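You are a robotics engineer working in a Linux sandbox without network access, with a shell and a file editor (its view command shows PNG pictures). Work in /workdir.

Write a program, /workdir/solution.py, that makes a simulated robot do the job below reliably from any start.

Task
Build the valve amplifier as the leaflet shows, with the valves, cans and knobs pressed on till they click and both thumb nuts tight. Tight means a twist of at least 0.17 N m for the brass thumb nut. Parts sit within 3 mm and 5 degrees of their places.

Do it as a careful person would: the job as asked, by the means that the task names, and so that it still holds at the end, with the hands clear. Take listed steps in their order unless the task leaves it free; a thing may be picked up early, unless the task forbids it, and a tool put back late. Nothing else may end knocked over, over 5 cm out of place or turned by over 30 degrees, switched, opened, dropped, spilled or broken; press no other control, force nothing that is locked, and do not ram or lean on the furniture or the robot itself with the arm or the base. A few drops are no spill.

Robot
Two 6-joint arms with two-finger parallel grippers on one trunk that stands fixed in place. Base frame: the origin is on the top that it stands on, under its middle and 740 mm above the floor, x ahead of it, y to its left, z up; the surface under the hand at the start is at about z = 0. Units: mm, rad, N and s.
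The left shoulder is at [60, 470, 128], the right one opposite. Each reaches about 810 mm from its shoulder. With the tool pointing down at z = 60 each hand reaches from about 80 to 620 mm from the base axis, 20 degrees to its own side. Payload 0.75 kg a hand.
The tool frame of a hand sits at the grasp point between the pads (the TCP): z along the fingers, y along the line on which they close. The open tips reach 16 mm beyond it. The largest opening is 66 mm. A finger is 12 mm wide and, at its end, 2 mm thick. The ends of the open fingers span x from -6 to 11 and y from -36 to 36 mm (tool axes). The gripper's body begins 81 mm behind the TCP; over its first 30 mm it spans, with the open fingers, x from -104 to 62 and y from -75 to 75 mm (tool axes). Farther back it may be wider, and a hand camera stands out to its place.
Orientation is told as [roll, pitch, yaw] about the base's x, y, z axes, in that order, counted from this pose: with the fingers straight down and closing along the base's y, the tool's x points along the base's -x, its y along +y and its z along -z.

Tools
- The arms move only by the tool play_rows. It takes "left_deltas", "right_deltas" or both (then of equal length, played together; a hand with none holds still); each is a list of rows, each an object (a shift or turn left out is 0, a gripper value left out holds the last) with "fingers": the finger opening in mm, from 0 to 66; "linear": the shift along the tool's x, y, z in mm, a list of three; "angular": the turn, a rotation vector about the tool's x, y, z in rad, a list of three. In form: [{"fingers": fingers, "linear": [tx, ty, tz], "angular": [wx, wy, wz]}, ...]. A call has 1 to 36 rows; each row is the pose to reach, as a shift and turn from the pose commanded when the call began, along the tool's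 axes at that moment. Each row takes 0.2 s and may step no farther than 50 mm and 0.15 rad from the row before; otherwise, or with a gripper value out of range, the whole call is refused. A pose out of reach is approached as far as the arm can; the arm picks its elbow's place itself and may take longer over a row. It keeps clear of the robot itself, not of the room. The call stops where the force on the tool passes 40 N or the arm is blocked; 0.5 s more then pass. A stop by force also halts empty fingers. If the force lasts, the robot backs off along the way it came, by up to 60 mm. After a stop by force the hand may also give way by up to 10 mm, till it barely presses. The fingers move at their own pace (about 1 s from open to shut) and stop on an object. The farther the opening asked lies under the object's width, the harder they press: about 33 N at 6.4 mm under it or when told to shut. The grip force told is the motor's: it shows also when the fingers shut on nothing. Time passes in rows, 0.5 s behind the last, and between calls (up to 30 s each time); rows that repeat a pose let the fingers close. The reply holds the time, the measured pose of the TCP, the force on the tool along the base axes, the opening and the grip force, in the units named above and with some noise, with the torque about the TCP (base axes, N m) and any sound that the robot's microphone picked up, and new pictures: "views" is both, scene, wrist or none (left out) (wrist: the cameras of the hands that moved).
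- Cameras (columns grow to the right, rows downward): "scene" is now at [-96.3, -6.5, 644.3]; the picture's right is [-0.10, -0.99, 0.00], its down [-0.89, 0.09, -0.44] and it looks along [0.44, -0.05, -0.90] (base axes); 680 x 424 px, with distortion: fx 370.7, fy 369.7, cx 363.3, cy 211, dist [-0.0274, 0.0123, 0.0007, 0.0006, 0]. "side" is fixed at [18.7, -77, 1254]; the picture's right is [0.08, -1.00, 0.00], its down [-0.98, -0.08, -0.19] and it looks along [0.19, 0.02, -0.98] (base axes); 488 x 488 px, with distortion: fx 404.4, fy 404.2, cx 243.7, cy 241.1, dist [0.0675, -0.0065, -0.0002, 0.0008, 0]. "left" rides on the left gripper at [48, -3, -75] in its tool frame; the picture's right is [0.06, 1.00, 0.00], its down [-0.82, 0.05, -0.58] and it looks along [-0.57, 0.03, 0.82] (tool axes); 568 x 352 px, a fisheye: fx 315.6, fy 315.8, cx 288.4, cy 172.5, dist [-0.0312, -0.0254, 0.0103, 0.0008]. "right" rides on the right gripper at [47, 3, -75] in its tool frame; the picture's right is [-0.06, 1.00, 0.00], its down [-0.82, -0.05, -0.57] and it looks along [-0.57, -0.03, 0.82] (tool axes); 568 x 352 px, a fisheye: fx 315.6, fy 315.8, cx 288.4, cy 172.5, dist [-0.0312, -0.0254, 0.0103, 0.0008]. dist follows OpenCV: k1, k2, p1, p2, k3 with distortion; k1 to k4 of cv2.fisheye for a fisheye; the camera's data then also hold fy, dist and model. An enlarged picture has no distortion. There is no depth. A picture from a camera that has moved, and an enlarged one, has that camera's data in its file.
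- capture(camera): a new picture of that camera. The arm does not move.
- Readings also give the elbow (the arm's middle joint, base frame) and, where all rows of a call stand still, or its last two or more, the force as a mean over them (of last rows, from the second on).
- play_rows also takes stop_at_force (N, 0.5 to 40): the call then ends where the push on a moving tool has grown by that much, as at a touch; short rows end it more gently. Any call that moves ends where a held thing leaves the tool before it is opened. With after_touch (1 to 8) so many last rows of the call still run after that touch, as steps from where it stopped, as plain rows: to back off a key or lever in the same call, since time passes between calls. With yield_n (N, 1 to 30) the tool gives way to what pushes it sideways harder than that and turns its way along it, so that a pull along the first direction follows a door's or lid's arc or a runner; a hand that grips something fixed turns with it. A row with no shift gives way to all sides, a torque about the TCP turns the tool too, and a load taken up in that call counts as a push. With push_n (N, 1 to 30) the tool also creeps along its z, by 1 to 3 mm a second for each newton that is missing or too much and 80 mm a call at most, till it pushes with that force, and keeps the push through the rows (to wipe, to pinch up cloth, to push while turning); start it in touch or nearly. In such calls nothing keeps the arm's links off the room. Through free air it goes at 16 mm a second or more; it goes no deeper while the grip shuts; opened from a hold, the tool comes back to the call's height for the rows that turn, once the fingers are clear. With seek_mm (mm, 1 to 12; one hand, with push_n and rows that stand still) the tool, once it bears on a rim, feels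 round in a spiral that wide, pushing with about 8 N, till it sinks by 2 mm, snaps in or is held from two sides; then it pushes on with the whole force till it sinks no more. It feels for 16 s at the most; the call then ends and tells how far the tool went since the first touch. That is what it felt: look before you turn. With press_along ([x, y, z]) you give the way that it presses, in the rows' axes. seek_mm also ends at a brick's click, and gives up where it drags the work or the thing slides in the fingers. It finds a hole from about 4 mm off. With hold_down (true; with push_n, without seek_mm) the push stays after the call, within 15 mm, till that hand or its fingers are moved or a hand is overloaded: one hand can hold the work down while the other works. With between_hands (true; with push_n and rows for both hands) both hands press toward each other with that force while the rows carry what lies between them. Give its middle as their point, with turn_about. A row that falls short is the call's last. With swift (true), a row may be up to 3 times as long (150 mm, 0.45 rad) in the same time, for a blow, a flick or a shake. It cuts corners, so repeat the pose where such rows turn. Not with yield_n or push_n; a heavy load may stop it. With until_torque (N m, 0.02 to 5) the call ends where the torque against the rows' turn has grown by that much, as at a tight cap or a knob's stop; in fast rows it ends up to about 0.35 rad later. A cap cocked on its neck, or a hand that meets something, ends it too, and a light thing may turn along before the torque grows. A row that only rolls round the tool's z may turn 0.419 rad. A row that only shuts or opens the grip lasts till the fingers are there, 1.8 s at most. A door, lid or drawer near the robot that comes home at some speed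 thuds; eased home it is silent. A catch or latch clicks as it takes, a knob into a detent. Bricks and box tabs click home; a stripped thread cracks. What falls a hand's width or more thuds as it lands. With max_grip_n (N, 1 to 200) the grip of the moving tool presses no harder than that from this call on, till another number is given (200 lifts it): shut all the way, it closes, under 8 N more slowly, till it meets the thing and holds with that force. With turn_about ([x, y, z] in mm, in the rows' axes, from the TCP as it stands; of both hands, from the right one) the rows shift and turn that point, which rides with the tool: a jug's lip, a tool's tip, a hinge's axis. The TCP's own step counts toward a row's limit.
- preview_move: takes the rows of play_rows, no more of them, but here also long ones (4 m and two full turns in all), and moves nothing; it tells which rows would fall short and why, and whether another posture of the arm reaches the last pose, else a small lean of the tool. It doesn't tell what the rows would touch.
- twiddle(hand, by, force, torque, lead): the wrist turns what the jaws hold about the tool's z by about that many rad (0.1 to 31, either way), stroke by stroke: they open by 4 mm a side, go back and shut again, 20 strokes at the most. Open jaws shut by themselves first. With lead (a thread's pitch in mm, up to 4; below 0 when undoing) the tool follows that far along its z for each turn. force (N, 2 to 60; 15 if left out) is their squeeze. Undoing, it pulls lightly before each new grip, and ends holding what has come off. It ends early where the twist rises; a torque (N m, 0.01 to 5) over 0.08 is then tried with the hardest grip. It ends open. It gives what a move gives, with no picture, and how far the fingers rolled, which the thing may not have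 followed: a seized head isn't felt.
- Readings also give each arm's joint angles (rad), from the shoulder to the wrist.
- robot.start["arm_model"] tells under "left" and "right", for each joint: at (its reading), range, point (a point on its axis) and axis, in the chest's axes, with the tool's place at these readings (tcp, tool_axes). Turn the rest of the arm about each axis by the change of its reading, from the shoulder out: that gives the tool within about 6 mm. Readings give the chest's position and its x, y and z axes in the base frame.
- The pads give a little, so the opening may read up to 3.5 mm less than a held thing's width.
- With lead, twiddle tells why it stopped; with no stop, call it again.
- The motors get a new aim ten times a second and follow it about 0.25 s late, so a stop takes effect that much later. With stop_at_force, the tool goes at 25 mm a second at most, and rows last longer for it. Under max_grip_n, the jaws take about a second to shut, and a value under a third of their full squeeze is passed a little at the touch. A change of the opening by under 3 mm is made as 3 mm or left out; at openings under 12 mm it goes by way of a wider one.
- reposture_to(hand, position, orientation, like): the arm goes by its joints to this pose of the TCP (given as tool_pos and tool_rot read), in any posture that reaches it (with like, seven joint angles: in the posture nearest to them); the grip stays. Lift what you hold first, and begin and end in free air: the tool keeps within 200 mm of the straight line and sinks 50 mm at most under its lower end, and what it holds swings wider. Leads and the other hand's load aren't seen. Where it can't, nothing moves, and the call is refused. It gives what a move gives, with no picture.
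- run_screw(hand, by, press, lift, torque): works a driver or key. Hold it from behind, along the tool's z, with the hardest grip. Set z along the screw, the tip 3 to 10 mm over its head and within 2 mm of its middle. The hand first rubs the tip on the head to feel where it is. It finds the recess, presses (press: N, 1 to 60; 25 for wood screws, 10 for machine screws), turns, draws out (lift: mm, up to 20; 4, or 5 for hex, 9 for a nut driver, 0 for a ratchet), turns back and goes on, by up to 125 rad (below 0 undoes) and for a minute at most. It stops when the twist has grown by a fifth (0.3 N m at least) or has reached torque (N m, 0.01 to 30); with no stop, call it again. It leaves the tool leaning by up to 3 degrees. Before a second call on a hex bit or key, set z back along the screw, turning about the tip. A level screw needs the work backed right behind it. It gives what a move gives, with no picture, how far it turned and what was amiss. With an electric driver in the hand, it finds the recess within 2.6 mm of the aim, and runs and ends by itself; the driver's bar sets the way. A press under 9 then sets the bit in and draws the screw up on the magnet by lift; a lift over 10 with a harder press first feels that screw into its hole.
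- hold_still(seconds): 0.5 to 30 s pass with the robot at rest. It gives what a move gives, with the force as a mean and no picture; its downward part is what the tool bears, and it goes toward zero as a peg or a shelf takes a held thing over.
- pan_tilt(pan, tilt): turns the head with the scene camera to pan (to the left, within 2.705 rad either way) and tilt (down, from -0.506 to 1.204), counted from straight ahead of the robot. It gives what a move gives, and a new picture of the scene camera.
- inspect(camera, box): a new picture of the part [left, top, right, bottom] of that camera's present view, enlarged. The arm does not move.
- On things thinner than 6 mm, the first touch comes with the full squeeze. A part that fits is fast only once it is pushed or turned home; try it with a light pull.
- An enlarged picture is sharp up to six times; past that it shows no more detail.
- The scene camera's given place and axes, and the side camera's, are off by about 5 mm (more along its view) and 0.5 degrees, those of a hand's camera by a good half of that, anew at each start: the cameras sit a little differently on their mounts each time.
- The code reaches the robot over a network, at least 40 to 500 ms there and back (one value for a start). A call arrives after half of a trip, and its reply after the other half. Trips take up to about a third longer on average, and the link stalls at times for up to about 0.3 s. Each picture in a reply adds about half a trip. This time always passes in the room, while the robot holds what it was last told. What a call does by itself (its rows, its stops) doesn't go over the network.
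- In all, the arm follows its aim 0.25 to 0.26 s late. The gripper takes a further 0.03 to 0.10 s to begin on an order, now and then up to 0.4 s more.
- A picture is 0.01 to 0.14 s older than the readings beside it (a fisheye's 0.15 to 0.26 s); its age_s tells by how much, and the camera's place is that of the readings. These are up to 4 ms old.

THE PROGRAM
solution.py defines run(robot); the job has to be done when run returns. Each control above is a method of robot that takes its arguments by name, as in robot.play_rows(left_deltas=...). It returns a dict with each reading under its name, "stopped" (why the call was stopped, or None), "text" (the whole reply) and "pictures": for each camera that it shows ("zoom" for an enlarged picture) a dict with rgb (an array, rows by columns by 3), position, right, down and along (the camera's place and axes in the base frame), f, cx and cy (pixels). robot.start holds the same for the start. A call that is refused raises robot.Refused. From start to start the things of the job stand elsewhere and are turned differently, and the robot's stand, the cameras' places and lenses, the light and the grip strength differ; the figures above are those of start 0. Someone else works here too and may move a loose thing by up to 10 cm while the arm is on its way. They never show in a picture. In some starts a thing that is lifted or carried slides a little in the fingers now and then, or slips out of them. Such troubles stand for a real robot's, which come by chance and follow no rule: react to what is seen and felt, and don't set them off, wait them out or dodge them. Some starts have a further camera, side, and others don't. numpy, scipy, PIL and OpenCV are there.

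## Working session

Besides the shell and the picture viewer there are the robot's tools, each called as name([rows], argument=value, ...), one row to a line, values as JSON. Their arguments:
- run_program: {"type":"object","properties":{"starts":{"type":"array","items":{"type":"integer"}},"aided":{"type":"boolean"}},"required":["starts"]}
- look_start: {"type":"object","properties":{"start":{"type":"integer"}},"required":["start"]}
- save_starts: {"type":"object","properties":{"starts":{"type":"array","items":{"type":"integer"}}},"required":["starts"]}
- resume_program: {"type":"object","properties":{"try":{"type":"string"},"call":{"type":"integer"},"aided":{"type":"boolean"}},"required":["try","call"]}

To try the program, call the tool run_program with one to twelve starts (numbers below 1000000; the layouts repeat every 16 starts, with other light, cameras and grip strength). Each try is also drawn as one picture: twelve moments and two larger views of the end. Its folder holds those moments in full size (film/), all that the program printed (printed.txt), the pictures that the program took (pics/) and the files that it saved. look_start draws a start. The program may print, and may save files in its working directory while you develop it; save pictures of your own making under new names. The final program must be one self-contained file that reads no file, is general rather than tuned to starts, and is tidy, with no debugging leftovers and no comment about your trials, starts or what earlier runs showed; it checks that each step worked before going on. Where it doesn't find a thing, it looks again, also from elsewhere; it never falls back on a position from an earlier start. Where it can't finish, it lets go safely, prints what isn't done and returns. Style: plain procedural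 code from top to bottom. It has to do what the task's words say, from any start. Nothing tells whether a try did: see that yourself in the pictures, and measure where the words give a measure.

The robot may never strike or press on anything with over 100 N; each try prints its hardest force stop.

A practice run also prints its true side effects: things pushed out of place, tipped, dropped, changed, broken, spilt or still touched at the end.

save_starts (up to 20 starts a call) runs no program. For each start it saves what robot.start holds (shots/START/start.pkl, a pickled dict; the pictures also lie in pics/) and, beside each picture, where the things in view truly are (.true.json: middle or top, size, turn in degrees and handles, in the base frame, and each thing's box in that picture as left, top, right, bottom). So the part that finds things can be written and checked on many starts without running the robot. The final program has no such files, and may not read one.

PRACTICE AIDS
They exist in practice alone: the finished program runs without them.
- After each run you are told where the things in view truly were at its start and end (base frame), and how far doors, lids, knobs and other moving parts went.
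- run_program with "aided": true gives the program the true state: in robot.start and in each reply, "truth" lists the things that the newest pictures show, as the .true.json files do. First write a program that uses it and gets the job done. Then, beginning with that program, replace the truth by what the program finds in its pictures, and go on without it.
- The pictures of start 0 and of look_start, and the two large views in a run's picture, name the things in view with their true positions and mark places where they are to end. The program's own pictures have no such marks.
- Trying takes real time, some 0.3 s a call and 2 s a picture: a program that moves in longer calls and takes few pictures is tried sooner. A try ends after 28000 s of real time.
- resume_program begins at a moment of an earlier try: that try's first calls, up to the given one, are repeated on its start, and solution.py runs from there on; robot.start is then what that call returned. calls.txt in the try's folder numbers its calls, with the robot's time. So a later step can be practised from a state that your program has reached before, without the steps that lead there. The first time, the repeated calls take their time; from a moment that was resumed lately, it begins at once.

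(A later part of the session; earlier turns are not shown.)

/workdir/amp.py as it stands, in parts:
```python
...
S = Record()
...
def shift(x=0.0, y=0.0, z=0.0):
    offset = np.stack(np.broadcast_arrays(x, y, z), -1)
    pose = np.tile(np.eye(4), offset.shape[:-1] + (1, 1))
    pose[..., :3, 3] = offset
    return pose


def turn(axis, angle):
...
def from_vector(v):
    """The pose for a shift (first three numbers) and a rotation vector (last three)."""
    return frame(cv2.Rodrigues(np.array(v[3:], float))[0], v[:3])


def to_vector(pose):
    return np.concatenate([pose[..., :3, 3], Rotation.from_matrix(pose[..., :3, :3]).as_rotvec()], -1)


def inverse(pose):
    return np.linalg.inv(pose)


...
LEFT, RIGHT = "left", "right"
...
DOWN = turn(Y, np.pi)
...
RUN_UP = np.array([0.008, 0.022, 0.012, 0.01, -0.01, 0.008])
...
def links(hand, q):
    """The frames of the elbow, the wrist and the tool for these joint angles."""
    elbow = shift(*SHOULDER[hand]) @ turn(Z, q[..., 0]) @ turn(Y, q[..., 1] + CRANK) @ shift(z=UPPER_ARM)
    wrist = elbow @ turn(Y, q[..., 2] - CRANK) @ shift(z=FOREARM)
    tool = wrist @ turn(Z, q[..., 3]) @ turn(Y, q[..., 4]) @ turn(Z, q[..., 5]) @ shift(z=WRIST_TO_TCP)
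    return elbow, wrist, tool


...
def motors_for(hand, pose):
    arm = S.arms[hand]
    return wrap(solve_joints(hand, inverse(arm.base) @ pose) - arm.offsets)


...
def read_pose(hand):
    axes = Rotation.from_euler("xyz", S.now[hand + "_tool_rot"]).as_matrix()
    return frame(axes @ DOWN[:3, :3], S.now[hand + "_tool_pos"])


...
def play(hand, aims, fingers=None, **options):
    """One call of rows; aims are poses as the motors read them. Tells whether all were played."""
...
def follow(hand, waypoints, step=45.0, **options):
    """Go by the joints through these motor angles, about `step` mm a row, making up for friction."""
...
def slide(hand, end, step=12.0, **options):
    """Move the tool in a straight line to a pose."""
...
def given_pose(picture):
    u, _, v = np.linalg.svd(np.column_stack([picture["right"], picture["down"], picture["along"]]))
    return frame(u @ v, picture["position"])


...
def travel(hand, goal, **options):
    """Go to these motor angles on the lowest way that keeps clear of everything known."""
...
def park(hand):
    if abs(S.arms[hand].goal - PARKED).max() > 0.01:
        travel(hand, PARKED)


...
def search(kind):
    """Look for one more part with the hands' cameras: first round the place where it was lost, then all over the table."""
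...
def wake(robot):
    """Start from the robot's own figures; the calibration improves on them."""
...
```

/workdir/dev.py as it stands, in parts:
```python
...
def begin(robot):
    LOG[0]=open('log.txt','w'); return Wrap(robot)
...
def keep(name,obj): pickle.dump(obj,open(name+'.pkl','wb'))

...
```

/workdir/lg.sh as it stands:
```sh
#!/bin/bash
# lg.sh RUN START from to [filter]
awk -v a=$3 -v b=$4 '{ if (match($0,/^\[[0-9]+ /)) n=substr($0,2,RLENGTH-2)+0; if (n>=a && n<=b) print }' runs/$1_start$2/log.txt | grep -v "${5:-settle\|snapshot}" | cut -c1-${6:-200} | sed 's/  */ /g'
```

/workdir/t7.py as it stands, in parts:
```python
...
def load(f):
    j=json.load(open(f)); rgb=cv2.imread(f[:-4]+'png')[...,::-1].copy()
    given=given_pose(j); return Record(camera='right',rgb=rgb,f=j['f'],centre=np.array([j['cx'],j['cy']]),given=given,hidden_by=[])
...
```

```bash
cd /workdir && f(){ ./lg.sh 029 $1 $2 $3 snapshot 170; awk -v a=$2 -v b=$3 '$1>=a && $1<=b' runs/029_start$1/acts.txt | grep -v inspect | cut -c1-190; echo; }; f 9 84 91; f 9 392 399; f 11 218 224; f 11 588 595; f 11 787 794; f 9 846 852
```

```text
[84 170s] held right [0.44 0.49] [-0.27 -1.98 -0.92 -0.01 0. 0. ] [0.46, 0.46, 0.46, 0.46, 0.46]
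[85 174s] settle right [-0.71 -0.94 -1.45] [ 1.16 -5.62 0.58 -1.89 -6.14 -1.32]
[86 175s] settle right [-0.09 1.11 -0.63] [-1.98 -6.38 4.39 -0.92 -2.34 -3.88]
[87 177s] settle right [ 0.01 -1.12 -0.17] [ 0.32 4.15 -5.02 3.3 3.3 -3.49]
[88 179s] settle right [ 0.54 0.51 -0.93] [ 0.73 -4.52 1.32 -0.36 2.02 0.37]
[89 180s] lowered [ 0.77 -2.97 8.05] stopped in row 2 ( [1.3, 1.5, 0.9]
[90 183s] pushed [] [ 0.08 -2.94 8.26] None [-1.0, 1.1, 5.8] 45.60 0
[91 192s] pushed ['seek_mm'] [-1.35 1.8 0.64] stopped in row 8 ( [0.8, 0.2, 6.6] 45.60 0
85 play_rows {'right_deltas': 6} t=173.6 p=[237.0, -250.6, 101.7] F=[-0.2, -1.2, -3.1] w=45.6 g=32.4 stop=None 
86 play_rows {'right_deltas': 6} t=175.4 p=[237.6, -248.5, 102.5] F=[-0.3, -0.7, -1.6] w=45.6 g=32.9 stop=None 
87 play_rows {'right_deltas': 6} t=177.2 p=[237.7, -250.7, 103.0] F=[-0.1, 0.2, -1.5] w=45.6 g=33.1 stop=None 
88 play_rows {'right_deltas': 6} t=179.1 p=[238.2, -249.1, 102.2] F=[0.3, 0.2, -1.6] w=45.6 g=32.6 stop=None 
89 play_rows {'right_deltas': 3, 'stop_at_force': 10} t=180.5 p=[240.2, -249.0, 93.2] F=[1.3, 1.5, 0.9] w=45.6 g=33.3 stop=stopped in row 2 (right hand): the force on the tool changed by as 
90 play_rows {'right_deltas': 8, 'push_n': 8, 'press_along': [0.002059500435018234, 0.020150998205693306, 0.9997948268166186]} t=182.7 p=[240.3, -249.7, 93.4] F=[-1.0, 1.1, 5.8] w=45.6 g=33.
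91 play_rows {'right_deltas': 8, 'push_n': 8, 'press_along': [0.0012291683637550691, 0.016523022211443444, 0.9998627300195432], 'seek_mm': 3} t=191.6 p=[236.7, -250.5, 85.7] F=[0.8, 0.2, 6.6

[393 932s] held right [0.44 0.47] [ 0.4 -0.04 -0.77 0. 0. 0. ] [0.45, 0.45, 0.45, 0.44, 0.42]
[394 938s] settle right [-2.38 -1.55 1.36] [ 1.23 6.15 -2.9 -10.51 -7.09 16.57]
[395 940s] settle right [-2.08 1.47 -0.09] [-5.16 -1.48 1.6 -2.65 -0.13 -3.26]
[396 942s] settle right [ 1.34 -0.79 0.02] [ 3.84 -1.56 2.21 0.31 -3.78 4.97]
[397 944s] settle right [ 1.37 -0.58 0.06] [ 4.82 0.72 -0.64 -1.9 1.41 6.43]
[398 945s] lowered [ 4.08 -0.71 11.38] stopped in row 2 ( [-2.1, -1.8, -2.0]
[399 947s] pushed [] [ 7.04 1.09 11.55] None [0.0, -1.1, 3.7] 29.00 0
394 play_rows {'right_deltas': 6} t=938.1 p=[231.3, -129.9, 154.3] F=[-0.2, -0.2, 1.6] w=29.0 g=32.7 stop=None 
395 play_rows {'right_deltas': 6} t=940.0 p=[231.6, -126.8, 152.9] F=[0.0, 0.1, 1.3] w=29.0 g=33.0 stop=None 
396 play_rows {'right_deltas': 6} t=941.8 p=[235.0, -129.1, 153.1] F=[0.8, -0.1, 2.1] w=29.0 g=33.0 stop=None 
397 play_rows {'right_deltas': 6} t=943.6 p=[235.0, -128.9, 153.1] F=[0.6, 0.6, 1.2] w=29.0 g=33.0 stop=None 
398 play_rows {'right_deltas': 3, 'stop_at_force': 10} t=945.1 p=[236.5, -130.7, 143.5] F=[-2.1, -1.8, -2.0] w=29.0 g=32.9 stop=stopped in row 2 (right hand): the force on the tool changed b
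399 play_rows {'right_deltas': 8, 'push_n': 8, 'press_along': [0.0557205421562299, -0.010905903314618182, 0.998386840084898]} t=947.4 p=[239.3, -131.0, 143.7] F=[0.0, -1.1, 3.7] w=29.0 g=33.

[218 508s] held right [0.4 0.5] [-0.24 0.52 -0.75 -0. -0. 0. ] [0.45, 0.45, 0.45, 0.45, 0.39]
[219 514s] settle right [ 0.55 -1.8 -2.32] [ 0.83 1.31 -9.95 5.76 5.42 -1.79]
[220 516s] settle right [0.14 0.81 0.47] [-1.7 -5.33 10.4 2.17 -7.95 -2.06]
[221 518s] settle right [ 0.53 -1.79 0.77] [ 2.35 5.67 -6.84 1.98 2.79 1.96]
[222 520s] settle right [-0.06 0.71 -1.54] [ 0.65 -3.69 1.01 -4.16 0.96 0.42]
[223 522s] lowered [ 1.85 -0.75 15.08] stopped in row 2 ( [-3.9, -4.5, -1.8]
[224 524s] pushed [] [-1.07 -0.76 12.85] None [-1.7, -2.8, 2.8] 29.00 0
219 play_rows {'right_deltas': 6} t=514.3 p=[382.9, -90.8, 153.9] F=[0.3, -0.1, 0.4] w=29.0 g=33.0 stop=None 
220 play_rows {'right_deltas': 6} t=516.3 p=[382.5, -88.2, 156.7] F=[1.0, 0.2, 1.8] w=29.0 g=33.1 stop=None 
221 play_rows {'right_deltas': 6} t=518.4 p=[382.9, -90.8, 157.0] F=[0.8, -0.4, 1.5] w=29.0 g=32.7 stop=None 
222 play_rows {'right_deltas': 6} t=520.4 p=[382.3, -88.3, 154.7] F=[0.0, -1.3, -0.3] w=29.0 g=33.3 stop=None 
223 play_rows {'right_deltas': 3, 'stop_at_force': 10} t=522.0 p=[381.3, -90.1, 150.3] F=[-3.9, -4.5, -1.8] w=29.0 g=32.9 stop=stopped in row 2 (right hand): the force on the tool changed by
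224 play_rows {'right_deltas': 8, 'push_n': 8, 'press_along': [0.010228079305963674, 0.00642855475290478, 0.9999270273762483]} t=524.5 p=[381.7, -88.1, 148.1] F=[-1.7, -2.8, 2.8] w=29.0 g=32

[589 1355s] held right [0.44 0.52] [-1.22 -0.29 4.46 0.01 0.02 -0. ] [0.48, 0.49, 0.48, 0.46, 0.33]
[589 1355s] turn 12.35 -0.33 0.70 [ 1.03 0.45 1.34 -0.01 1.34 1.94]
[589 1355s] travel right [310.76 -59.27 140.21] level 0.00 lack 0 [15.26 20. ]
[592 1362s] held right [0.43 0.56] [ 0.13 0.78 -1.86 -0. 0.01 -0. ] [0.49, 0.49, 0.49, 0.49, 0.4]
[593 1369s] settle right [0.15 0.27 0.32] [-2.76 3.3 -4.31 6.62 6.79 -7.36]
[594 1371s] lowered [ 3.98 -0.89 13.82] stopped in row 2 ( [-2.8, -4.3, -1.8]
[595 1373s] pushed [] [ 2.42 -1.66 12.01] None [-1.5, -2.2, 7.9] 26.70 0
590 play_rows {'right_deltas': 4} t=1362.0 p=[309.2, -63.8, 137.8] F=[-2.5, -4.7, -2.1] w=26.7 g=33.5 stop=None 
593 play_rows {'right_deltas': 6} t=1369.1 p=[309.2, -62.8, 127.5] F=[1.0, 0.7, 1.5] w=26.7 g=33.1 stop=None 
594 play_rows {'right_deltas': 3, 'stop_at_force': 10} t=1370.8 p=[305.5, -63.7, 120.0] F=[-2.8, -4.3, -1.8] w=26.7 g=33.3 stop=stopped in row 2 (right hand): the force on the tool changed b
595 play_rows {'right_deltas': 8, 'push_n': 8, 'press_along': [0.025841533281417833, 0.008525535553513422, 0.9996296966383058]} t=1373.2 p=[306.5, -62.6, 118.2] F=[-1.5, -2.2, 7.9] w=26.7 g=

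[788 1826s] held left [0.62 0.37] [ 0.56 0.62 -0.28 0.01 0. -0. ] [0.5, 0.49, 0.5, 0.5, 0.5]
[789 1830s] settle left [ 6.62 -2.17 -2.62] [-16.31 -11.52 7.85 18.34 15.62 -2.23]
[790 1832s] settle left [ 4.74 0.13 -3.4 ] [-14.25 -13.3 9.82 15.16 -1.72 1.04]
[791 1834s] settle left [ 5.24 -0.37 -3.89] [-15.36 -13.69 8.47 17.13 3.11 -0.57]
[792 1837s] settle left [ 4.64 -0.07 -4.3 ] [-13.85 -13.95 7.83 15.13 0.93 1.38]
[793 1838s] lowered [ 3.71 -2.29 70.27] stopped in row 2 ( [-2.3, 3.7, -1.9]
[794 1841s] pushed [] [ 3.99 -6.44 67.54] None [1.5, -2.0, 8.8] 17.50 0
789 play_rows {'left_deltas': 6} t=1830.3 p=[315.3, 45.7, 167.5] F=[0.3, 0.5, 1.1] w=17.5 g=32.9 stop=None 
790 play_rows {'left_deltas': 6} t=1832.5 p=[313.4, 48.0, 166.8] F=[0.1, 1.0, 1.1] w=17.5 g=33.0 stop=None 
791 play_rows {'left_deltas': 6} t=1834.5 p=[313.9, 47.5, 166.3] F=[-0.4, 0.2, 1.5] w=17.5 g=32.5 stop=None 
792 play_rows {'left_deltas': 6} t=1836.6 p=[313.3, 47.8, 165.9] F=[-1.1, 0.1, 0.5] w=17.5 g=33.0 stop=None 
793 play_rows {'left_deltas': 8, 'stop_at_force': 10} t=1838.2 p=[313.8, 48.2, 163.4] F=[-2.3, 3.7, -1.9] w=17.5 g=33.2 stop=stopped in row 2 (left hand): the force on the tool changed by as
794 play_rows {'left_deltas': 8, 'push_n': 8, 'press_along': [0.14139758695201082, 0.013728287269543449, 0.989857695091973]} t=1840.7 p=[316.0, 45.6, 160.7] F=[1.5, -2.0, 8.8] w=17.5 g=32.9 

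[846 1881s] held right [0.49 0.2 ] [ 0.43 -1.59 -0.17 0. 0.01 -0. ] [0.34, 0.34, 0.34, 0.34, 0.35]
[847 1886s] settle right [ 0.22 -0.55 0.1 ] [ 1. 1.01 -1. 0.55 -0.05 -1.84]
[848 1888s] settle right [-0.38 0.63 0.43] [-1.84 0.89 0.22 0.22 1.33 1.43]
[849 1889s] settle right [-1. 0.15 -0.88] [-1.88 -1.53 -0.94 -0.71 -1.73 -5.78]
[850 1891s] settle right [ 0.75 -0.14 0.64] [ 2.8 0.13 2.03 -2.21 -0.58 7.37]
[851 1895s] lowered [ 0.51 -4.29 14.49] stopped in row 7 ( [-1.7, -2.2, -1.5]
[852 1897s] pushed [] [ 2.81 -3.95 13.68] None [0.2, -0.8, 2.8] 38.20 0
847 play_rows {'right_deltas': 6} t=1885.8 p=[306.7, -160.4, 181.9] F=[-0.2, -0.7, 0.3] w=38.2 g=33.1 stop=None 
848 play_rows {'right_deltas': 6} t=1887.6 p=[306.1, -159.2, 182.2] F=[0.2, 0.0, 1.2] w=38.2 g=33.1 stop=None 
849 play_rows {'right_deltas': 6} t=1889.4 p=[305.5, -159.7, 180.9] F=[0.6, -0.1, 1.1] w=38.2 g=33.3 stop=None 
850 play_rows {'right_deltas': 6} t=1891.2 p=[307.2, -160.0, 182.4] F=[-0.1, -0.4, 0.5] w=38.2 g=33.0 stop=None 
851 play_rows {'right_deltas': 8, 'stop_at_force': 10} t=1895.0 p=[308.3, -163.4, 117.9] F=[-1.7, -2.2, -1.5] w=38.2 g=32.7 stop=stopped in row 7 (right hand): the force on the tool changed 
852 play_rows {'right_deltas': 8, 'push_n': 8, 'press_along': [0.02550074242871576, 0.0022254064783875306, 0.9996723261657242]} t=1897.2 p=[309.8, -162.7, 117.1] F=[0.2, -0.8, 2.8] w=38.2 g=
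```

```bash
cd /workdir && awk '$1>=764 && $1<=806' runs/029_start11/acts.txt | grep -v inspect | cut -c1-230; ./lg.sh 029 11 764 806 snapshot 170
```

```text
764 play_rows {'right_deltas': 22} t=1780.6 p=[229.4, -470.1, 307.8] F=[2.3, 0.1, 2.6] w=66.0 g=0.1 stop=None 
765 play_rows {'left_deltas': 24, 'fingers': 66.0} t=1786.8 p=[153.8, -115.7, 144.0] F=[-1.8, 8.4, -1.1] w=66.0 g=0.1 stop=None 
766 play_rows {'left_deltas': 1, 'fingers': 66.0} t=1787.8 p=[153.8, -115.8, 144.1] F=[-1.4, 6.8, -1.3] w=66.0 g=0.0 stop=None 
768 play_rows {'left_deltas': 18, 'fingers': 66.0} t=1793.8 p=[170.1, -54.1, 111.7] F=[3.0, -7.6, -0.8] w=66.0 g=0.1 stop=None 
769 play_rows {'left_deltas': 1, 'fingers': 66.0} t=1794.8 p=[170.2, -54.0, 111.9] F=[2.5, -6.5, 0.3] w=66.0 g=0.0 stop=None 
771 preview_move {'left_deltas': 1}
772 preview_move {'left_deltas': 1}
773 play_rows {'left_deltas': 6} t=1799.8 p=[142.1, -114.8, 115.5] F=[-1.2, 10.3, -2.1] w=66.0 g=0.1 stop=None 
774 play_rows {'left_deltas': 6} t=1801.8 p=[148.5, -114.3, 96.9] F=[0.6, -3.4, 1.5] w=66.0 g=0.0 stop=None 
775 play_rows {'left_deltas': 6} t=1803.9 p=[150.6, -113.7, 96.2] F=[-0.7, -1.2, 2.5] w=66.0 g=0.0 stop=None 
776 play_rows {'left_deltas': 6} t=1806.0 p=[150.3, -115.3, 95.0] F=[0.6, 0.4, 1.7] w=66.0 g=0.2 stop=None 
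777 play_rows {'left_deltas': 6} t=1808.0 p=[151.0, -114.2, 94.5] F=[-2.3, 9.1, -1.7] w=66.0 g=0.1 stop=None 
779 play_rows {'left_deltas': 1, 'fingers': 36.0} t=1810.4 p=[151.6, -114.2, 93.2] F=[0.5, -3.6, 1.2] w=36.0 g=0.2 stop=None 
780 play_rows {'left_deltas': 2} t=1811.8 p=[150.4, -116.3, 89.1] F=[-0.7, 0.1, 1.7] w=36.0 g=0.0 stop=None 
781 play_rows {'left_deltas': 5, 'stop_at_force': 12} t=1814.4 p=[148.6, -122.1, 53.5] F=[-0.3, -0.4, 1.0] w=36.0 g=0.1 stop=None 
782 play_rows {'left_deltas': 2, 'stop_at_force': 12} t=1815.6 p=[148.4, -121.7, 52.5] F=[0.0, 0.3, 1.5] w=36.0 g=0.1 stop=None 
783 play_rows {'left_deltas': 2, 'stop_at_force': 12} t=1816.8 p=[148.2, -121.7, 52.0] F=[0.4, 1.0, 2.2] w=36.0 g=0.1 stop=None 
784 play_rows {'left_deltas': 1, 'fingers': 0.0} t=1818.3 p=[147.7, -122.1, 49.3] F=[1.5, -3.2, 7.6] w=17.5 g=33.4 stop=None 
785 play_rows {'left_deltas': 5} t=1820.2 p=[147.8, -119.6, 93.8] F=[-2.0, 8.4, -2.2] w=17.5 g=32.6 stop=None 
786 play_rows {'left_deltas': 17} t=1825.6 p=[314.7, 45.7, 171.9] F=[3.7, -5.9, 0.5] w=17.5 g=32.9 stop=None 
789 play_rows {'left_deltas': 6} t=1830.3 p=[315.3, 45.7, 167.5] F=[0.3, 0.5, 1.1] w=17.5 g=32.9 stop=None 
790 play_rows {'left_deltas': 6} t=1832.5 p=[313.4, 48.0, 166.8] F=[0.1, 1.0, 1.1] w=17.5 g=33.0 stop=None 
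791 play_rows {'left_deltas': 6} t=1834.5 p=[313.9, 47.5, 166.3] F=[-0.4, 0.2, 1.5] w=17.5 g=32.5 stop=None 
792 play_rows {'left_deltas': 6} t=1836.6 p=[313.3, 47.8, 165.9] F=[-1.1, 0.1, 0.5] w=17.5 g=33.0 stop=None 
793 play_rows {'left_deltas': 8, 'stop_at_force': 10} t=1838.2 p=[313.8, 48.2, 163.4] F=[-2.3, 3.7, -1.9] w=17.5 g=33.2 stop=stopped in row 2 (left hand): the force on the tool changed by as much as w 
794 play_rows {'left_deltas': 8, 'push_n': 8, 'press_along': [0.14139758695201082, 0.013728287269543449, 0.989857695091973]} t=1840.7 p=[316.0, 45.6, 160.7] F=[1.5, -2.0, 8.8] w=17.5 g=32.9 stop=None 
795 play_rows {'left_deltas': 8, 'push_n': 1.5, 'press_along': [0.1572345726065165, 0.015628667059283615, 0.9874376101522546]} t=1843.1 p=[315.1, 47.3, 161.5] F=[0.9, 0.8, 6.1] w=17.5 g=33.2 stop=None 
796 play_rows {'left_deltas': 3} t=1844.6 p=[315.5, 49.1, 179.1] F=[-1.4, 1.7, -3.7] w=17.5 g=32.9 stop=None 
797 reposture_to {'hand': 'left'} t=1845.7 p=[312.2, 49.8, 173.1] F=[1.5, -1.2, 0.8] w=17.5 g=33.2 stop=None 
798 play_rows {'left_deltas': 6} t=1847.9 p=[299.5, 46.6, 177.8] F=[2.4, -5.4, 0.2] w=17.5 g=32.8 stop=None 
801 play_rows {'left_deltas': 5} t=1852.5 p=[298.1, 49.8, 177.6] F=[2.9, -4.7, 0.2] w=17.5 g=32.5 stop=None 
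804 play_rows {'left_deltas': 6} t=1857.0 p=[299.9, 49.9, 171.6] F=[0.0, -0.8, 0.7] w=17.5 g=33.0 stop=None 
805 play_rows {'left_deltas': 6} t=1859.1 p=[304.4, 48.3, 168.8] F=[-0.5, 0.4, 1.3] w=17.5 g=32.7 stop=None 
806 play_rows {'left_deltas': 6} t=1861.2 p=[307.4, 48.5, 168.7] F=[-0.6, 0.4, 0.7] w=17.5 g=33.6 stop=None 
[764 1781s] travel left [ 149.55 -109.25 138.62] level 0.00 lack 0 [54. 53.4]
[767 1788s] travel left [164.67 -51.74 115.69] level 0.00 lack 0 [53.4 40.89]
[770 1795s] examined guard spacer 0.65 84.71 5 [ 143.49 -117.2 25.21] [ 0.12 0.03 -0.79] [-0. 0. 1.]
[772 1795s] grip left to fit it 48.00 lean 0.13 0.13 room 51.82 17.00 17.00 cost 2.60 reach 0.26 0
[772 1795s] travel left [ 136.52 -113.08 108.51] level 0.00 lack 0 [40.89 43.93]
[774 1802s] settle left [ 2.21 -4.34 3.48] [-11.35 -6.09 20.66 26.32 4.86 -10.13]
[775 1804s] settle left [ 4.31 -3.75 2.79] [-10.9 -14.21 34.69 14.04 -7.9 -1.23]
[776 1806s] settle left [ 4.01 -5.34 1.61] [-10.62 -15.03 31.62 16.1 2.76 -1.52]
[777 1808s] settle left [ 4.72 -4.24 1.07] [-10.83 -24.93 49.77 12.25 -17.03 -0.68]
[778 1808s] last look 0.64 [ 0.06 0.1 -0.05]
[781 1814s] reached [-6.76 2.23 -3.86] True
[782 1816s] reached [-6.24 2.02 -2.92] True
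[783 1817s] reached [-6.17 1.82 -2.41] True
[784 1818s] closed left 17.50 [13.26 -0.65 47.07]
[785 1820s] turn 10.52 -2.24 0.71 [-1.03 0.42 1.44 -0.03 1.16 -0.06]
[785 1820s] travel left [307.77 47.79 182.49] level 215.00 lack 0 [ 1.51 21.19]
[788 1826s] held left [0.62 0.37] [ 0.56 0.62 -0.28 0.01 0. -0. ] [0.5, 0.49, 0.5, 0.5, 0.5]
[789 1830s] settle left [ 6.62 -2.17 -2.62] [-16.31 -11.52 7.85 18.34 15.62 -2.23]
[790 1832s] settle left [ 4.74 0.13 -3.4 ] [-14.25 -13.3 9.82 15.16 -1.72 1.04]
[791 1834s] settle left [ 5.24 -0.37 -3.89] [-15.36 -13.69 8.47 17.13 3.11 -0.57]
[792 1837s] settle left [ 4.64 -0.07 -4.3 ] [-13.85 -13.95 7.83 15.13 0.93 1.38]
[793 1838s] lowered [ 3.71 -2.29 70.27] stopped in row 2 ( [-2.3, 3.7, -1.9]
[794 1841s] pushed [] [ 3.99 -6.44 67.54] None [1.5, -2.0, 8.8] 17.50 0
[796 1845s] PRINT Trouble: the guard spacer does not go into its seat
[796 1845s] TROUBLE the guard spacer does not go into its seat 
[796 1845s] turn 11.11 -3.51 0.70 [-1.02 0.43 1.43 -0.07 1.17 0.32]
[797 1846s] travel left [305.53 45.77 182.3 ] level 0.00 lack 0 [17.24 21.19]
[800 1848s] held left [0.62 0.27] [-2.41 -0.18 0.71 0.01 0.17 -0. ] [0.45, 0.45, 0.45, 0.45, 0.22]
[800 1848s] turn 10.87 -3.36 0.62 [-1. 0.33 1.62 -0.14 0.92 0.38]
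[800 1848s] travel left [305.09 48.25 182.22] level 0.00 lack 0 [19.86 21.19]
[803 1852s] held left [0.61 0.36] [ 0.46 -0.01 -0.41 0. -0. -0. ] [0.49, 0.49, 0.49, 0.49, 0.49]
[804 1857s] settle left [-6.52 1.4 2.34] [ 16.86 18.75 -19.04 -19.37 4.75 13.09]
[805 1859s] settle left [-1.97 -0.14 -0.5 ] [ 7.04 3.29 -6.13 -9.42 4.08 7.04]
[806 1861s] settle left [ 1.06 0.09 -0.62] [-0.23 -2.28 1.63 -4.6 0.16 -0.67]
```

```bash
cd /workdir; python3 - <<'E'
import glob,re,numpy as np
for d in sorted(glob.glob('runs/02[89]_*')):
    last=[];low=[];n=[]
    L=open(d+'/log.txt').read().split('\n'); k=0
    for i,l in enumerate(L):
        if 'lowered' in l:
            v=np.array(re.search(r'lowered \[(.*?)\]',l).group(1).split(),float); low.append(np.hypot(*v[:2]))
            s=np.array(re.search(r'settle \w+ \[(.*?)\]',L[i-1]).group(1).split(),float); last.append(np.hypot(*s[:2]))
    if low: print(d[5:],'settle',np.round(np.percentile(last,[50,90,100]),1),'lowered',np.round(np.percentile(low,[50,90,100]),1),len(low))
E
```

```text
028_start0 settle [0.6 1.4 1.6] lowered [0.7 1.4 2.4] 24
028_start1 settle [1.3 1.6 1.6] lowered [0.7 0.8 0.8] 3
028_start2 settle [0.8 1.4 1.7] lowered [0.5 1.4 3.5] 18
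028_start3 settle [0.6 1.5 1.9] lowered [0.6 3.3 4.2] 19
028_start4 settle [0.6 1.  1.1] lowered [0.8 1.5 1.8] 4
028_start5 settle [0.5 1.4 3.8] lowered [0.6 2.1 4.8] 23
028_start6 settle [0.7 1.4 1.9] lowered [1.1 3.  3.3] 19
028_start7 settle [0.3 0.5 0.6] lowered [0.5 1.  1.2] 14
029_start11 settle [0.8 1.4 4.6] lowered [0.7 3.3 4.4] 16
029_start8 settle [0.6 0.9 1.9] lowered [0.6 2.9 3.6] 13
029_start9 settle [0.7 1.6 1.8] lowered [1.5 3.7 4.3] 15
```

```bash
cd /workdir && cat > solution.py <<'E'
import sys,os; sys.path.insert(0,'/workdir'); os.environ['OPENBLAS_NUM_THREADS']='1'
import amp
from dev import *; from amp import *
import dev
def run(robot):
    wake(begin(robot))
    for h in (LEFT,RIGHT): park(h)
    out=[]; h=RIGHT
    def rec(tag,pose):
        out.append((tag,pose,read_pose(h),np.array(S.now['right_joint angles']),given_pose(S.now['pictures'][h]) if h in S.now.get('pictures',{}) else None,S.now['right_contact_force'],S.arms[h].given_mount))
    for xy in ((235,-130),(380,-90),(310,-60)):
        pose=shift(*xy,190)@turn(Z,.5)@DOWN; goal=motors_for(h,pose)
        travel(h,goal-RUN_UP)
        for i in range(6):
            follow(h, goal - np.outer((1, 1, 0.5, 0.15, 0, 0), RUN_UP),views='wrist'); rec('land',pose)
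            if i==0:
                for k in range(5): play(h,S.arms[h].aim[None],views='wrist'); rec('still',pose)
        for dz in (4,8,10,12,16):
            follow(h, goal - np.outer((1, 1, 0.5, 0.15, 0, 0), RUN_UP))
            slide(h,shift(z=-dz)@pose,stop_at_force=10,views='wrist'); rec('down',shift(z=-dz)@pose)
            slide(h,pose)
    keep('out',out)
    for h in (LEFT,RIGHT): park(h)
E
cat > t15.py <<'E'
from dev import *; from amp import *
import builtins,glob
print=builtins.print
for f in sorted(glob.glob(f'runs/{sys.argv[1]}_*/out.pkl')):
    out=pickle.load(open(f,'rb')); print(f)
    mount=from_vector(np.mean([to_vector(inverse(o[2])@o[4]) for o in out],0))
    for tag,pose,rd,q,cam,F,_ in out:
        fk=links('right',np.delete(q,2))[2]; c=cam@inverse(mount)
        print(tag.ljust(5),'cam',(c-pose)[:3,3].round(1),' read-cam',(rd-c)[:3,3].round(1),' fk-cam',(fk-c)[:3,3].round(1),F)
E
```

```text
(no output)
```

run_program(starts=[9,11])

```text
start 9: the program ran to its end; ended at 129 s after 86 calls; force stops 0; side effects: none; picture: runs/031_start9/film.png
truly, at the start (base frame, mm): amplifier chassis middle [295.0, -129.0, 57.0], turned 89.0 degrees; valve guard middle [473.0, -103.0, 19.0], turned -88.0 degrees; output transformer middle [654.0, -369.0, 25.0], turned 121.0 degrees; valve shield middle [490.0, -390.0, 33.0], turned -100.0 degrees; guard spacer middle [338.0, -422.0, 26.0], turned 149.0 degrees; output transformer middle [271.0, -398.0, 25.0], turned 41.0 degrees; valve shield middle [190.0, -457.0, 33.0], turned 109.0 degrees; guard spacer middle [418.0, -444.0, 26.0], turned -91.0 degrees; rectifier valve middle [484.0, 115.0, 16.0], turned -92.0 degrees; capacitor can middle [504.0, 307.0, 15.0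], turned 15.0 degrees; capacitor can middle [509.0, 235.0, 15.0], turned 78.0 degrees; input valve middle [527.0, 172.0, 15.0], turned -174.0 degrees; input valve middle [246.0, 142.0, 15.0], turned -148.0 degrees; power valve middle [138.0, 13.0, 15.0], turned -112.0 degrees; power valve middle [170.0, 259.0, 15.0], turned -159.0 degrees; brass thumb nut middle [145.0, -334.0, 7.0], turned 113.0 degrees
truly, at the end (base frame, mm): amplifier chassis middle [295.0, -129.0, 57.0], turned 89.0 degrees; valve guard middle [473.0, -103.0, 19.0], turned -88.0 degrees; output transformer middle [654.0, -369.0, 25.0], turned 121.0 degrees; valve shield middle [490.0, -390.0, 33.0], turned -100.0 degrees; guard spacer middle [338.0, -422.0, 26.0], turned 149.0 degrees; output transformer middle [271.0, -398.0, 25.0], turned 41.0 degrees; valve shield middle [190.0, -457.0, 33.0], turned 109.0 degrees; guard spacer middle [418.0, -444.0, 26.0], turned -91.0 degrees; rectifier valve middle [484.0, 115.0, 16.0], turned -92.0 degrees; capacitor can middle [504.0, 307.0, 15.0], turned 15.0 degrees; capacitor can middle [509.0, 235.0, 15.0], turned 78.0 degrees; input valve middle [527.0, 172.0, 15.0], turned -174.0 degrees; input valve middle [246.0, 142.0, 15.0], turned -148.0 degrees; power valve middle [138.0, 13.0, 15.0], turned -112.0 degrees; power valve middle [170.0, 259.0, 15.0], turned -159.0 degrees; brass thumb nut middle [145.0, -334.0, 7.0], turned 113.0 degrees

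start 11: the program ran to its end; ended at 155 s after 86 calls; force stops 0; side effects: none; picture: runs/031_start11/film.png
truly, at the start (base frame, mm): amplifier chassis middle [320.0, -95.0, 57.0], turned -86.0 degrees; valve guard middle [480.0, -114.0, 19.0], turned -90.0 degrees; output transformer middle [334.0, -375.0, 25.0], turned 72.0 degrees; valve shield middle [239.0, -358.0, 33.0], turned 61.0 degrees; guard spacer middle [143.0, -122.0, 26.0], turned 158.0 degrees; output transformer middle [505.0, -473.0, 25.0], turned -176.0 degrees; valve shield middle [534.0, -362.0, 33.0], turned -130.0 degrees; guard spacer middle [68.0, -297.0, 26.0], turned 24.0 degrees; rectifier valve middle [436.0, 308.0, 16.0], turned -111.0 degrees; capacitor can middle [503.0, 106.0, 15.0], turned -54.0 degrees; capacitor can middle [365.0, 131.0, 43.0], turned -71.0 degrees; input valve middle [181.0, 263.0, 14.0], turned -142.0 degrees; input valve middle [522.0, 203.0, 15.0], turned 126.0 degrees; power valve middle [523.0, 259.0, 15.0], turned -176.0 degrees; power valve middle [192.0, 191.0, 15.0], turned -25.0 degrees; brass thumb nut middle [363.0, -528.0, 7.0], turned 117.0 degrees
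truly, at the end (base frame, mm): amplifier chassis middle [320.0, -95.0, 57.0], turned -86.0 degrees; valve guard middle [480.0, -114.0, 19.0], turned -90.0 degrees; output transformer middle [334.0, -375.0, 25.0], turned 72.0 degrees; valve shield middle [239.0, -358.0, 33.0], turned 61.0 degrees; guard spacer middle [143.0, -122.0, 26.0], turned 158.0 degrees; output transformer middle [505.0, -473.0, 25.0], turned -176.0 degrees; valve shield middle [534.0, -362.0, 33.0], turned -130.0 degrees; guard spacer middle [68.0, -297.0, 26.0], turned 24.0 degrees; rectifier valve middle [436.0, 308.0, 16.0], turned -111.0 degrees; capacitor can middle [503.0, 106.0, 15.0], turned -54.0 degrees; capacitor can middle [365.0, 131.0, 43.0], turned -71.0 degrees; input valve middle [181.0, 263.0, 14.0], turned -142.0 degrees; input valve middle [522.0, 203.0, 15.0], turned 126.0 degrees; power valve middle [523.0, 259.0, 15.0], turned -176.0 degrees; power valve middle [192.0, 191.0, 15.0], turned -25.0 degrees; brass thumb nut middle [363.0, -528.0, 7.0], turned 117.0 degrees
```

```bash
cd /workdir && python3 t15.py 031 | sed 's/  */ /g'
```

```text
runs/031_start11/out.pkl
land cam [0.6 0.5 0.2] read-cam [0.1 0.3 0. ] fk-cam [ 0.3 0.6 -0.3] [0.5, -1.0, 2.2]
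still cam [ 0.4 0.6 -0.3] read-cam [ 0. 0.2 -0. ] fk-cam [0.5 0.4 0.2] [0.5, -0.6, 1.2]
still cam [ 0.4 0.6 -0.5] read-cam [0.1 0.1 0.1] fk-cam [-0. 0.2 -0.2] [-0.4, -1.6, 0.9]
still cam [ 0.3 0.5 -0.9] read-cam [0.1 0.1 0.2] fk-cam [ 0.1 0.4 -0.6] [-0.2, -0.3, 0.6]
still cam [ 0.2 0.5 -1.1] read-cam [ 0. 0. -0.] fk-cam [ 0.3 0.4 -0.4] [-0.1, -1.1, 1.5]
still cam [ 0.1 0.6 -1.4] read-cam [ 0. -0.1 0.1] fk-cam [ 0.4 0.3 -0.1] [0.1, -0.6, 0.6]
land cam [-0.2 -0.4 0.4] read-cam [-0.2 -0. -0.1] fk-cam [ 0. 0.5 -0.3] [0.7, 0.5, 2.2]
land cam [-1.5 0.5 -0.3] read-cam [ 0.3 0.2 -0. ] fk-cam [ 0.5 0.2 -0.2] [-0.6, 0.4, 0.1]
land cam [-0.5 0.9 -0.7] read-cam [-0.2 -0.1 0.1] fk-cam [0. 0.4 0. ] [0.2, -0.4, 2.2]
land cam [-0. 1.2 0.4] read-cam [-0.2 -0. -0. ] fk-cam [0.1 0.3 0.1] [1.0, -0.2, 1.6]
land cam [-0.4 0. 0.9] read-cam [ 0.1 -0. -0. ] fk-cam [0.2 0.6 0.3] [0.3, 0.7, 2.6]
down cam [-0.1 1.2 1.1] read-cam [-0.2 -0. -0.2] fk-cam [ 0.1 -0.2 -0.6] [0.5, 0.5, 1.8]
down cam [-1. 0.8 -0.3] read-cam [-0. -0. -0.3] fk-cam [ 0.2 0.4 -0.5] [1.9, 0.4, 2.1]
down cam [-0.9 1.8 0.4] read-cam [-0. -0.1 -0.1] fk-cam [-0.5 0.3 -0.8] [0.6, 1.8, 2.2]
down cam [-2.1 0.9 -1. ] read-cam [ 0. 0. -0.] fk-cam [ 0.4 0.4 -0.2] [-1.0, 0.6, 2.1]
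down cam [-0.3 0.3 0.8] read-cam [-0.1 -0.1 -0.1] fk-cam [ 0.1 0.5 -0.2] [-0.4, 1.3, 2.5]
land cam [-0.6 1.7 -1.4] read-cam [ 0.1 -0.1 -0. ] fk-cam [0.1 0. 0.3] [-0.2, -0.5, 0.3]
still cam [-0.7 1.7 -1.8] read-cam [ 0. -0.1 0. ] fk-cam [-0.1 0.4 0.8] [-0.1, -0.2, 0.9]
still cam [-1. 1.7 -2. ] read-cam [ 0.2 -0.2 -0.1] fk-cam [ 0. 0.2 -0.7] [0.2, -1.0, 1.4]
still cam [-1. 1.7 -2.3] read-cam [ 0. -0.2 -0.2] fk-cam [ 0.1 0.2 -0.3] [-0.1, -0.6, 0.5]
still cam [-1.2 1.5 -2.8] read-cam [0.1 0. 0.1] fk-cam [0.2 0.4 0.1] [-0.7, -1.1, 0.8]
still cam [-1.3 1.6 -3.1] read-cam [ 0.1 -0.1 0.1] fk-cam [ 0.2 0. -0.1] [-0.6, 0.2, 0.0]
land cam [-1.2 0.3 -1.7] read-cam [ 0.1 -0.2 0.1] fk-cam [ 0.1 0.6 -0. ] [1.4, 1.3, 2.3]
land cam [-0.8 0.9 -3.8] read-cam [ 0. 0.1 -0.2] fk-cam [-0.2 0.5 -0.7] [-3.0, -3.7, -1.4]
land cam [-1.6 -0.2 -2. ] read-cam [-0. -0.1 -0.1] fk-cam [ 0. 0.6 -0.2] [-0.3, -1.2, 0.8]
land cam [-0.9 0. -2.9] read-cam [0.2 0.1 0.1] fk-cam [ 0.2 0.2 -0.3] [-0.1, -1.1, 1.6]
land cam [-0.4 -0.2 -1.5] read-cam [ 0.2 -0.1 -0.1] fk-cam [ 0.3 0.2 -0.2] [0.3, -0.8, 1.1]
down cam [0.5 1.2 0.3] read-cam [-0. -0.1 0. ] fk-cam [-0.2 0.8 -0.4] [4.2, 3.2, 2.2]
down cam [0.1 1.9 0.3] read-cam [-0.1 0.1 0.1] fk-cam [-0. 0.7 -0.1] [4.3, 3.4, 1.9]
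down cam [-0.9 0.1 -3.3] read-cam [ 0.2 0.2 -0. ] fk-cam [ 0.4 0.4 -0.4] [5.0, 6.2, 2.4]
down cam [-0.7 1.6 -4.3] read-cam [-0.1 -0.1 -0.1] fk-cam [0.3 0.2 0.2] [4.1, 3.9, 2.0]
down cam [-1.8 0. -3.7] read-cam [-0.2 0.1 -0.1] fk-cam [0. 0.4 0.2] [4.5, 3.8, 3.0]
land cam [ 0.4 1.5 -1.7] read-cam [-0.3 -0.2 0. ] fk-cam [ 0. 0.1 -0.1] [1.3, 1.4, 1.8]
still cam [ 0.2 1.4 -2.2] read-cam [-0.3 -0.1 0.1] fk-cam [0.2 0.2 0.4] [1.0, 0.4, 2.4]
still cam [ 0.1 1.3 -2.5] read-cam [ 0. -0.1 -0.1] fk-cam [-0.6 0.6 -0.9] [0.1, 1.3, 1.5]
still cam [-0.1 1.2 -3. ] read-cam [ 0.1 -0. -0. ] fk-cam [-0.4 0.6 -0.4] [0.6, 0.1, 0.8]
still cam [-0.9 1.4 -3.3] read-cam [ 0.1 -0. 0.2] fk-cam [-0. 0.7 -0.1] [-0.9, -1.2, 0.8]
still cam [-1. 1.5 -3.6] read-cam [ 0.1 -0.1 0.3] fk-cam [0.1 0.6 0.2] [0.1, -1.3, 0.2]
land cam [-1.9 0.8 -1.7] read-cam [0.1 0. 0.1] fk-cam [ 0.4 -0. -1. ] [0.4, 1.0, 2.5]
land cam [-0.9 1.1 -2.8] read-cam [-0.1 0.1 0.4] fk-cam [-0.3 0.2 -0.2] [0.5, 0.5, 1.9]
land cam [-0.6 1. -0.9] read-cam [-0.1 0.1 -0.1] fk-cam [-0.3 0.8 -0.6] [0.4, 0.5, 3.1]
land cam [-1.9 0.9 -3.6] read-cam [0.2 0. 0.1] fk-cam [-0.1 0.3 -0. ] [-1.2, -2.5, -0.8]
land cam [-0.2 0.5 -0.8] read-cam [-0.1 -0.1 -0.1] fk-cam [ 0.5 0.6 -0.1] [0.6, 0.9, 2.5]
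down cam [-1.1 -0. 0.8] read-cam [-0.1 0. -0.1] fk-cam [-0.3 0.4 -1.1] [2.1, 2.2, 1.1]
down cam [-2.3 0.9 -1.9] read-cam [ 0.1 0.1 -0.3] fk-cam [ 0.1 0. -0.6] [3.0, 4.0, 2.3]
down cam [-1.5 0.7 3. ] read-cam [ 0. 0.2 -0.1] fk-cam [-0. 0.3 -0.9] [1.8, 3.4, 1.4]
down cam [-1.3 1.1 2. ] read-cam [0. 0.1 0.1] fk-cam [0.6 0.5 0.1] [2.1, 2.5, 1.2]
down cam [-0.7 1.2 4.1] read-cam [-0.2 -0. 0. ] fk-cam [-0.2 0.9 -0.4] [2.2, 2.5, 2.1]
runs/031_start9/out.pkl
land cam [-0.8 -0.4 1.2] read-cam [0.2 0.1 0. ] fk-cam [0.1 0.5 0. ] [0.1, 0.5, 1.3]
still cam [-0.9 -0.4 0.9] read-cam [ 0.2 0.1 -0. ] fk-cam [ 0.1 0.3 -0. ] [0.2, -0.8, 1.9]
still cam [-1. -0.5 0.7] read-cam [ 0.2 0.2 -0. ] fk-cam [ 0.3 0.4 -0.6] [-0.9, 0.0, 1.4]
still cam [-1. -0.1 0.4] read-cam [-0.2 -0. 0.1] fk-cam [ 0.5 0.4 -0.2] [0.0, 0.4, 1.5]
still cam [-1.1 -0.1 0.1] read-cam [-0.2 -0.1 0.2] fk-cam [ 0.6 0.4 -0. ] [0.0, -0.4, 1.4]
still cam [-1.2 -0.1 -0.1] read-cam [-0.2 -0.1 0.2] fk-cam [ 0.5 0. -0.4] [0.5, -2.1, 1.5]
land cam [-1. 0.1 -1.2] read-cam [-0.1 0. 0.1] fk-cam [-0.3 0.4 -0.4] [-0.3, -0.6, 2.0]
land cam [0.1 0.1 0.1] read-cam [-0.1 0.2 -0.3] fk-cam [ 0.2 0.5 -0.3] [-0.2, 0.4, 1.8]
land cam [ 1. -0.1 0.1] read-cam [0. 0.2 0.1] fk-cam [-0.1 0.7 -0.3] [0.4, -0.7, 1.4]
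land cam [ 1.2 -0.3 0.4] read-cam [0. 0.2 0.1] fk-cam [-0.2 0.2 -0.4] [0.3, -0.2, 1.5]
land cam [-0.1 -0.2 -1.2] read-cam [-0.2 -0. 0. ] fk-cam [ 0.3 0.3 -0.4] [1.4, -0.5, 2.1]
down cam [-1. 0.5 0.2] read-cam [ 0.1 0. -0.1] fk-cam [0.3 0.3 0.3] [0.4, 0.6, 2.6]
down cam [-1. 1.5 1.8] read-cam [-0.1 -0.1 0.3] fk-cam [-0.3 0.6 0.3] [0.0, 0.4, 1.5]
down cam [-0.9 1.3 0.8] read-cam [-0.1 0. 0.1] fk-cam [-0. 0.4 0. ] [0.4, -0.9, 0.8]
down cam [-0.8 -0.1 -0.2] read-cam [ 0.2 -0.2 -0.2] fk-cam [ 0.3 0.4 -0.7] [0.8, -0.6, 2.3]
down cam [-0.9 -0.5 -1.1] read-cam [ 0.1 -0.1 0.1] fk-cam [ 0.3 0.2 -0. ] [-0.7, -0.3, 1.6]
land cam [ 0.3 -0.3 -0.8] read-cam [-0.1 0.1 -0.1] fk-cam [ 0.1 0.3 -0.4] [-1.1, -1.0, 0.3]
still cam [ 0.2 -0.3 -1. ] read-cam [-0.1 0.1 -0.2] fk-cam [ 0.3 0.3 -0.1] [-0.6, -0.6, -0.8]
still cam [ 0. -0.3 -1.3] read-cam [-0. 0.2 -0.1] fk-cam [ 0.4 0.3 -0.4] [-1.0, -1.4, 0.1]
still cam [-0.2 -0.1 -1.6] read-cam [-0.1 -0. 0.3] fk-cam [ 0.7 0.1 -0.1] [-1.1, -0.3, 1.3]
still cam [-0.5 -0.1 -2.1] read-cam [-0.1 -0. 0.3] fk-cam [-0. 0.5 -0.2] [-0.4, 0.3, 1.8]
still cam [-0.6 -0.2 -2.3] read-cam [0. 0.4 0.1] fk-cam [ 0. 0.5 -0.3] [-0.1, 1.0, 1.0]
land cam [-1.1 -0.3 -2.2] read-cam [-0.2 0.1 0.1] fk-cam [-0.1 0.4 -0.5] [0.7, -1.3, 1.5]
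land cam [-1. 0.3 -1.4] read-cam [-0. -0. 0.1] fk-cam [0. 0.2 0.1] [0.1, 0.3, 1.8]
land cam [-0.8 1.8 -0.9] read-cam [-0. 0. -0.] fk-cam [ 0. 0.3 -0.7] [-0.5, 0.3, 0.8]
land cam [-0.9 1. -2.9] read-cam [ 0.1 -0. -0.2] fk-cam [-0. 0.5 -0.3] [-1.4, -2.5, -0.2]
land cam [ 0.4 1.1 -2.5] read-cam [-0.1 -0.1 0.1] fk-cam [-0.1 0.2 -0.1] [0.5, 0.5, 1.3]
down cam [-1.1 2.4 -2.2] read-cam [-0.2 -0.3 -0.2] fk-cam [-0.2 0.1 -0.2] [4.4, 3.4, 0.6]
down cam [-0.7 1.4 -6. ] read-cam [-0.1 -0.2 0.1] fk-cam [-0.1 0.1 -0.3] [4.7, 4.8, 1.5]
down cam [-1.7 1.2 0.3] read-cam [ 0. 0.3 -0.1] fk-cam [ 0.3 0.4 -0.9] [3.5, 2.8, 1.9]
down cam [-1.4 1.6 -2.2] read-cam [ 0.1 -0.1 0.2] fk-cam [ 0.2 0.1 -0.5] [3.4, 3.9, 2.0]
down cam [-0.8 0.3 -6.2] read-cam [-0.1 0.4 0. ] fk-cam [-0.2 0.8 0.2] [4.9, 4.7, 0.8]
land cam [-1.1 -0.9 -3.4] read-cam [ 0. -0.1 -0.1] fk-cam [ 0. 0.7 -0.2] [-1.3, -2.7, -1.4]
still cam [-1.3 -0.8 -3.5] read-cam [ 0.2 -0.1 -0.1] fk-cam [ 0.1 0.6 -0.1] [-1.4, -2.1, -0.3]
still cam [-1.3 -0.7 -3.7] read-cam [ 0.1 -0.2 -0.1] fk-cam [0.2 0.5 0. ] [-1.9, -2.9, 0.2]
still cam [-1.3 -0.7 -3.8] read-cam [ 0.1 -0.1 -0.1] fk-cam [0.2 0.5 0.1] [-1.0, -2.6, -1.2]
still cam [-1.4 -0.6 -3.9] read-cam [ 0.1 -0.2 -0.1] fk-cam [-0.3 0.3 0.3] [-0.7, -2.3, -0.8]
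still cam [-1.4 -0.6 -4. ] read-cam [-0.3 -0.1 -0.1] fk-cam [-0.2 0.4 -0.6] [-1.2, -2.3, -0.6]
land cam [-0.5 0.9 -3. ] read-cam [ 0.3 0. -0.1] fk-cam [-0. 0.7 -0. ] [0.4, 0.1, 1.8]
land cam [-1.1 0.3 -3.2] read-cam [-0.1 -0.2 0. ] fk-cam [0.1 0.4 0.2] [0.5, 1.1, 2.1]
land cam [-2.5 0.5 -1.7] read-cam [ 0.2 -0.1 -0. ] fk-cam [ 0.2 0.1 -0.7] [0.2, 1.1, 1.6]
land cam [-1.1 -0.4 -2. ] read-cam [-0. 0.1 0.1] fk-cam [-0.4 0.5 -0.3] [-0.3, 0.4, 1.5]
land cam [-0.4 0.7 -1.2] read-cam [-0.1 -0.1 -0. ] fk-cam [-0.3 0.4 -0.4] [0.4, 0.8, 1.5]
down cam [-2.1 1.6 1.4] read-cam [ 0.1 -0.1 -0.1] fk-cam [ 0.5 0.3 -0.5] [-1.1, -1.4, -1.3]
down cam [-2.6 1. 1.2] read-cam [-0. -0.5 -0. ] fk-cam [ 0.6 0.3 -0.1] [1.5, 3.1, 1.7]
down cam [-0.5 1.8 0.8] read-cam [-0. 0.1 0. ] fk-cam [ 0.1 0.5 -1.1] [2.5, 3.3, 1.8]
down cam [-1.7 1.9 -2.5] read-cam [ 0.2 -0. -0.2] fk-cam [ 0.6 -0. -0.9] [2.9, 4.1, 1.4]
down cam [-1.7 1.4 -2.3] read-cam [ 0.2 0.4 -0. ] fk-cam [-0. 0.3 -0. ] [3.3, 4.2, 1.5]
```

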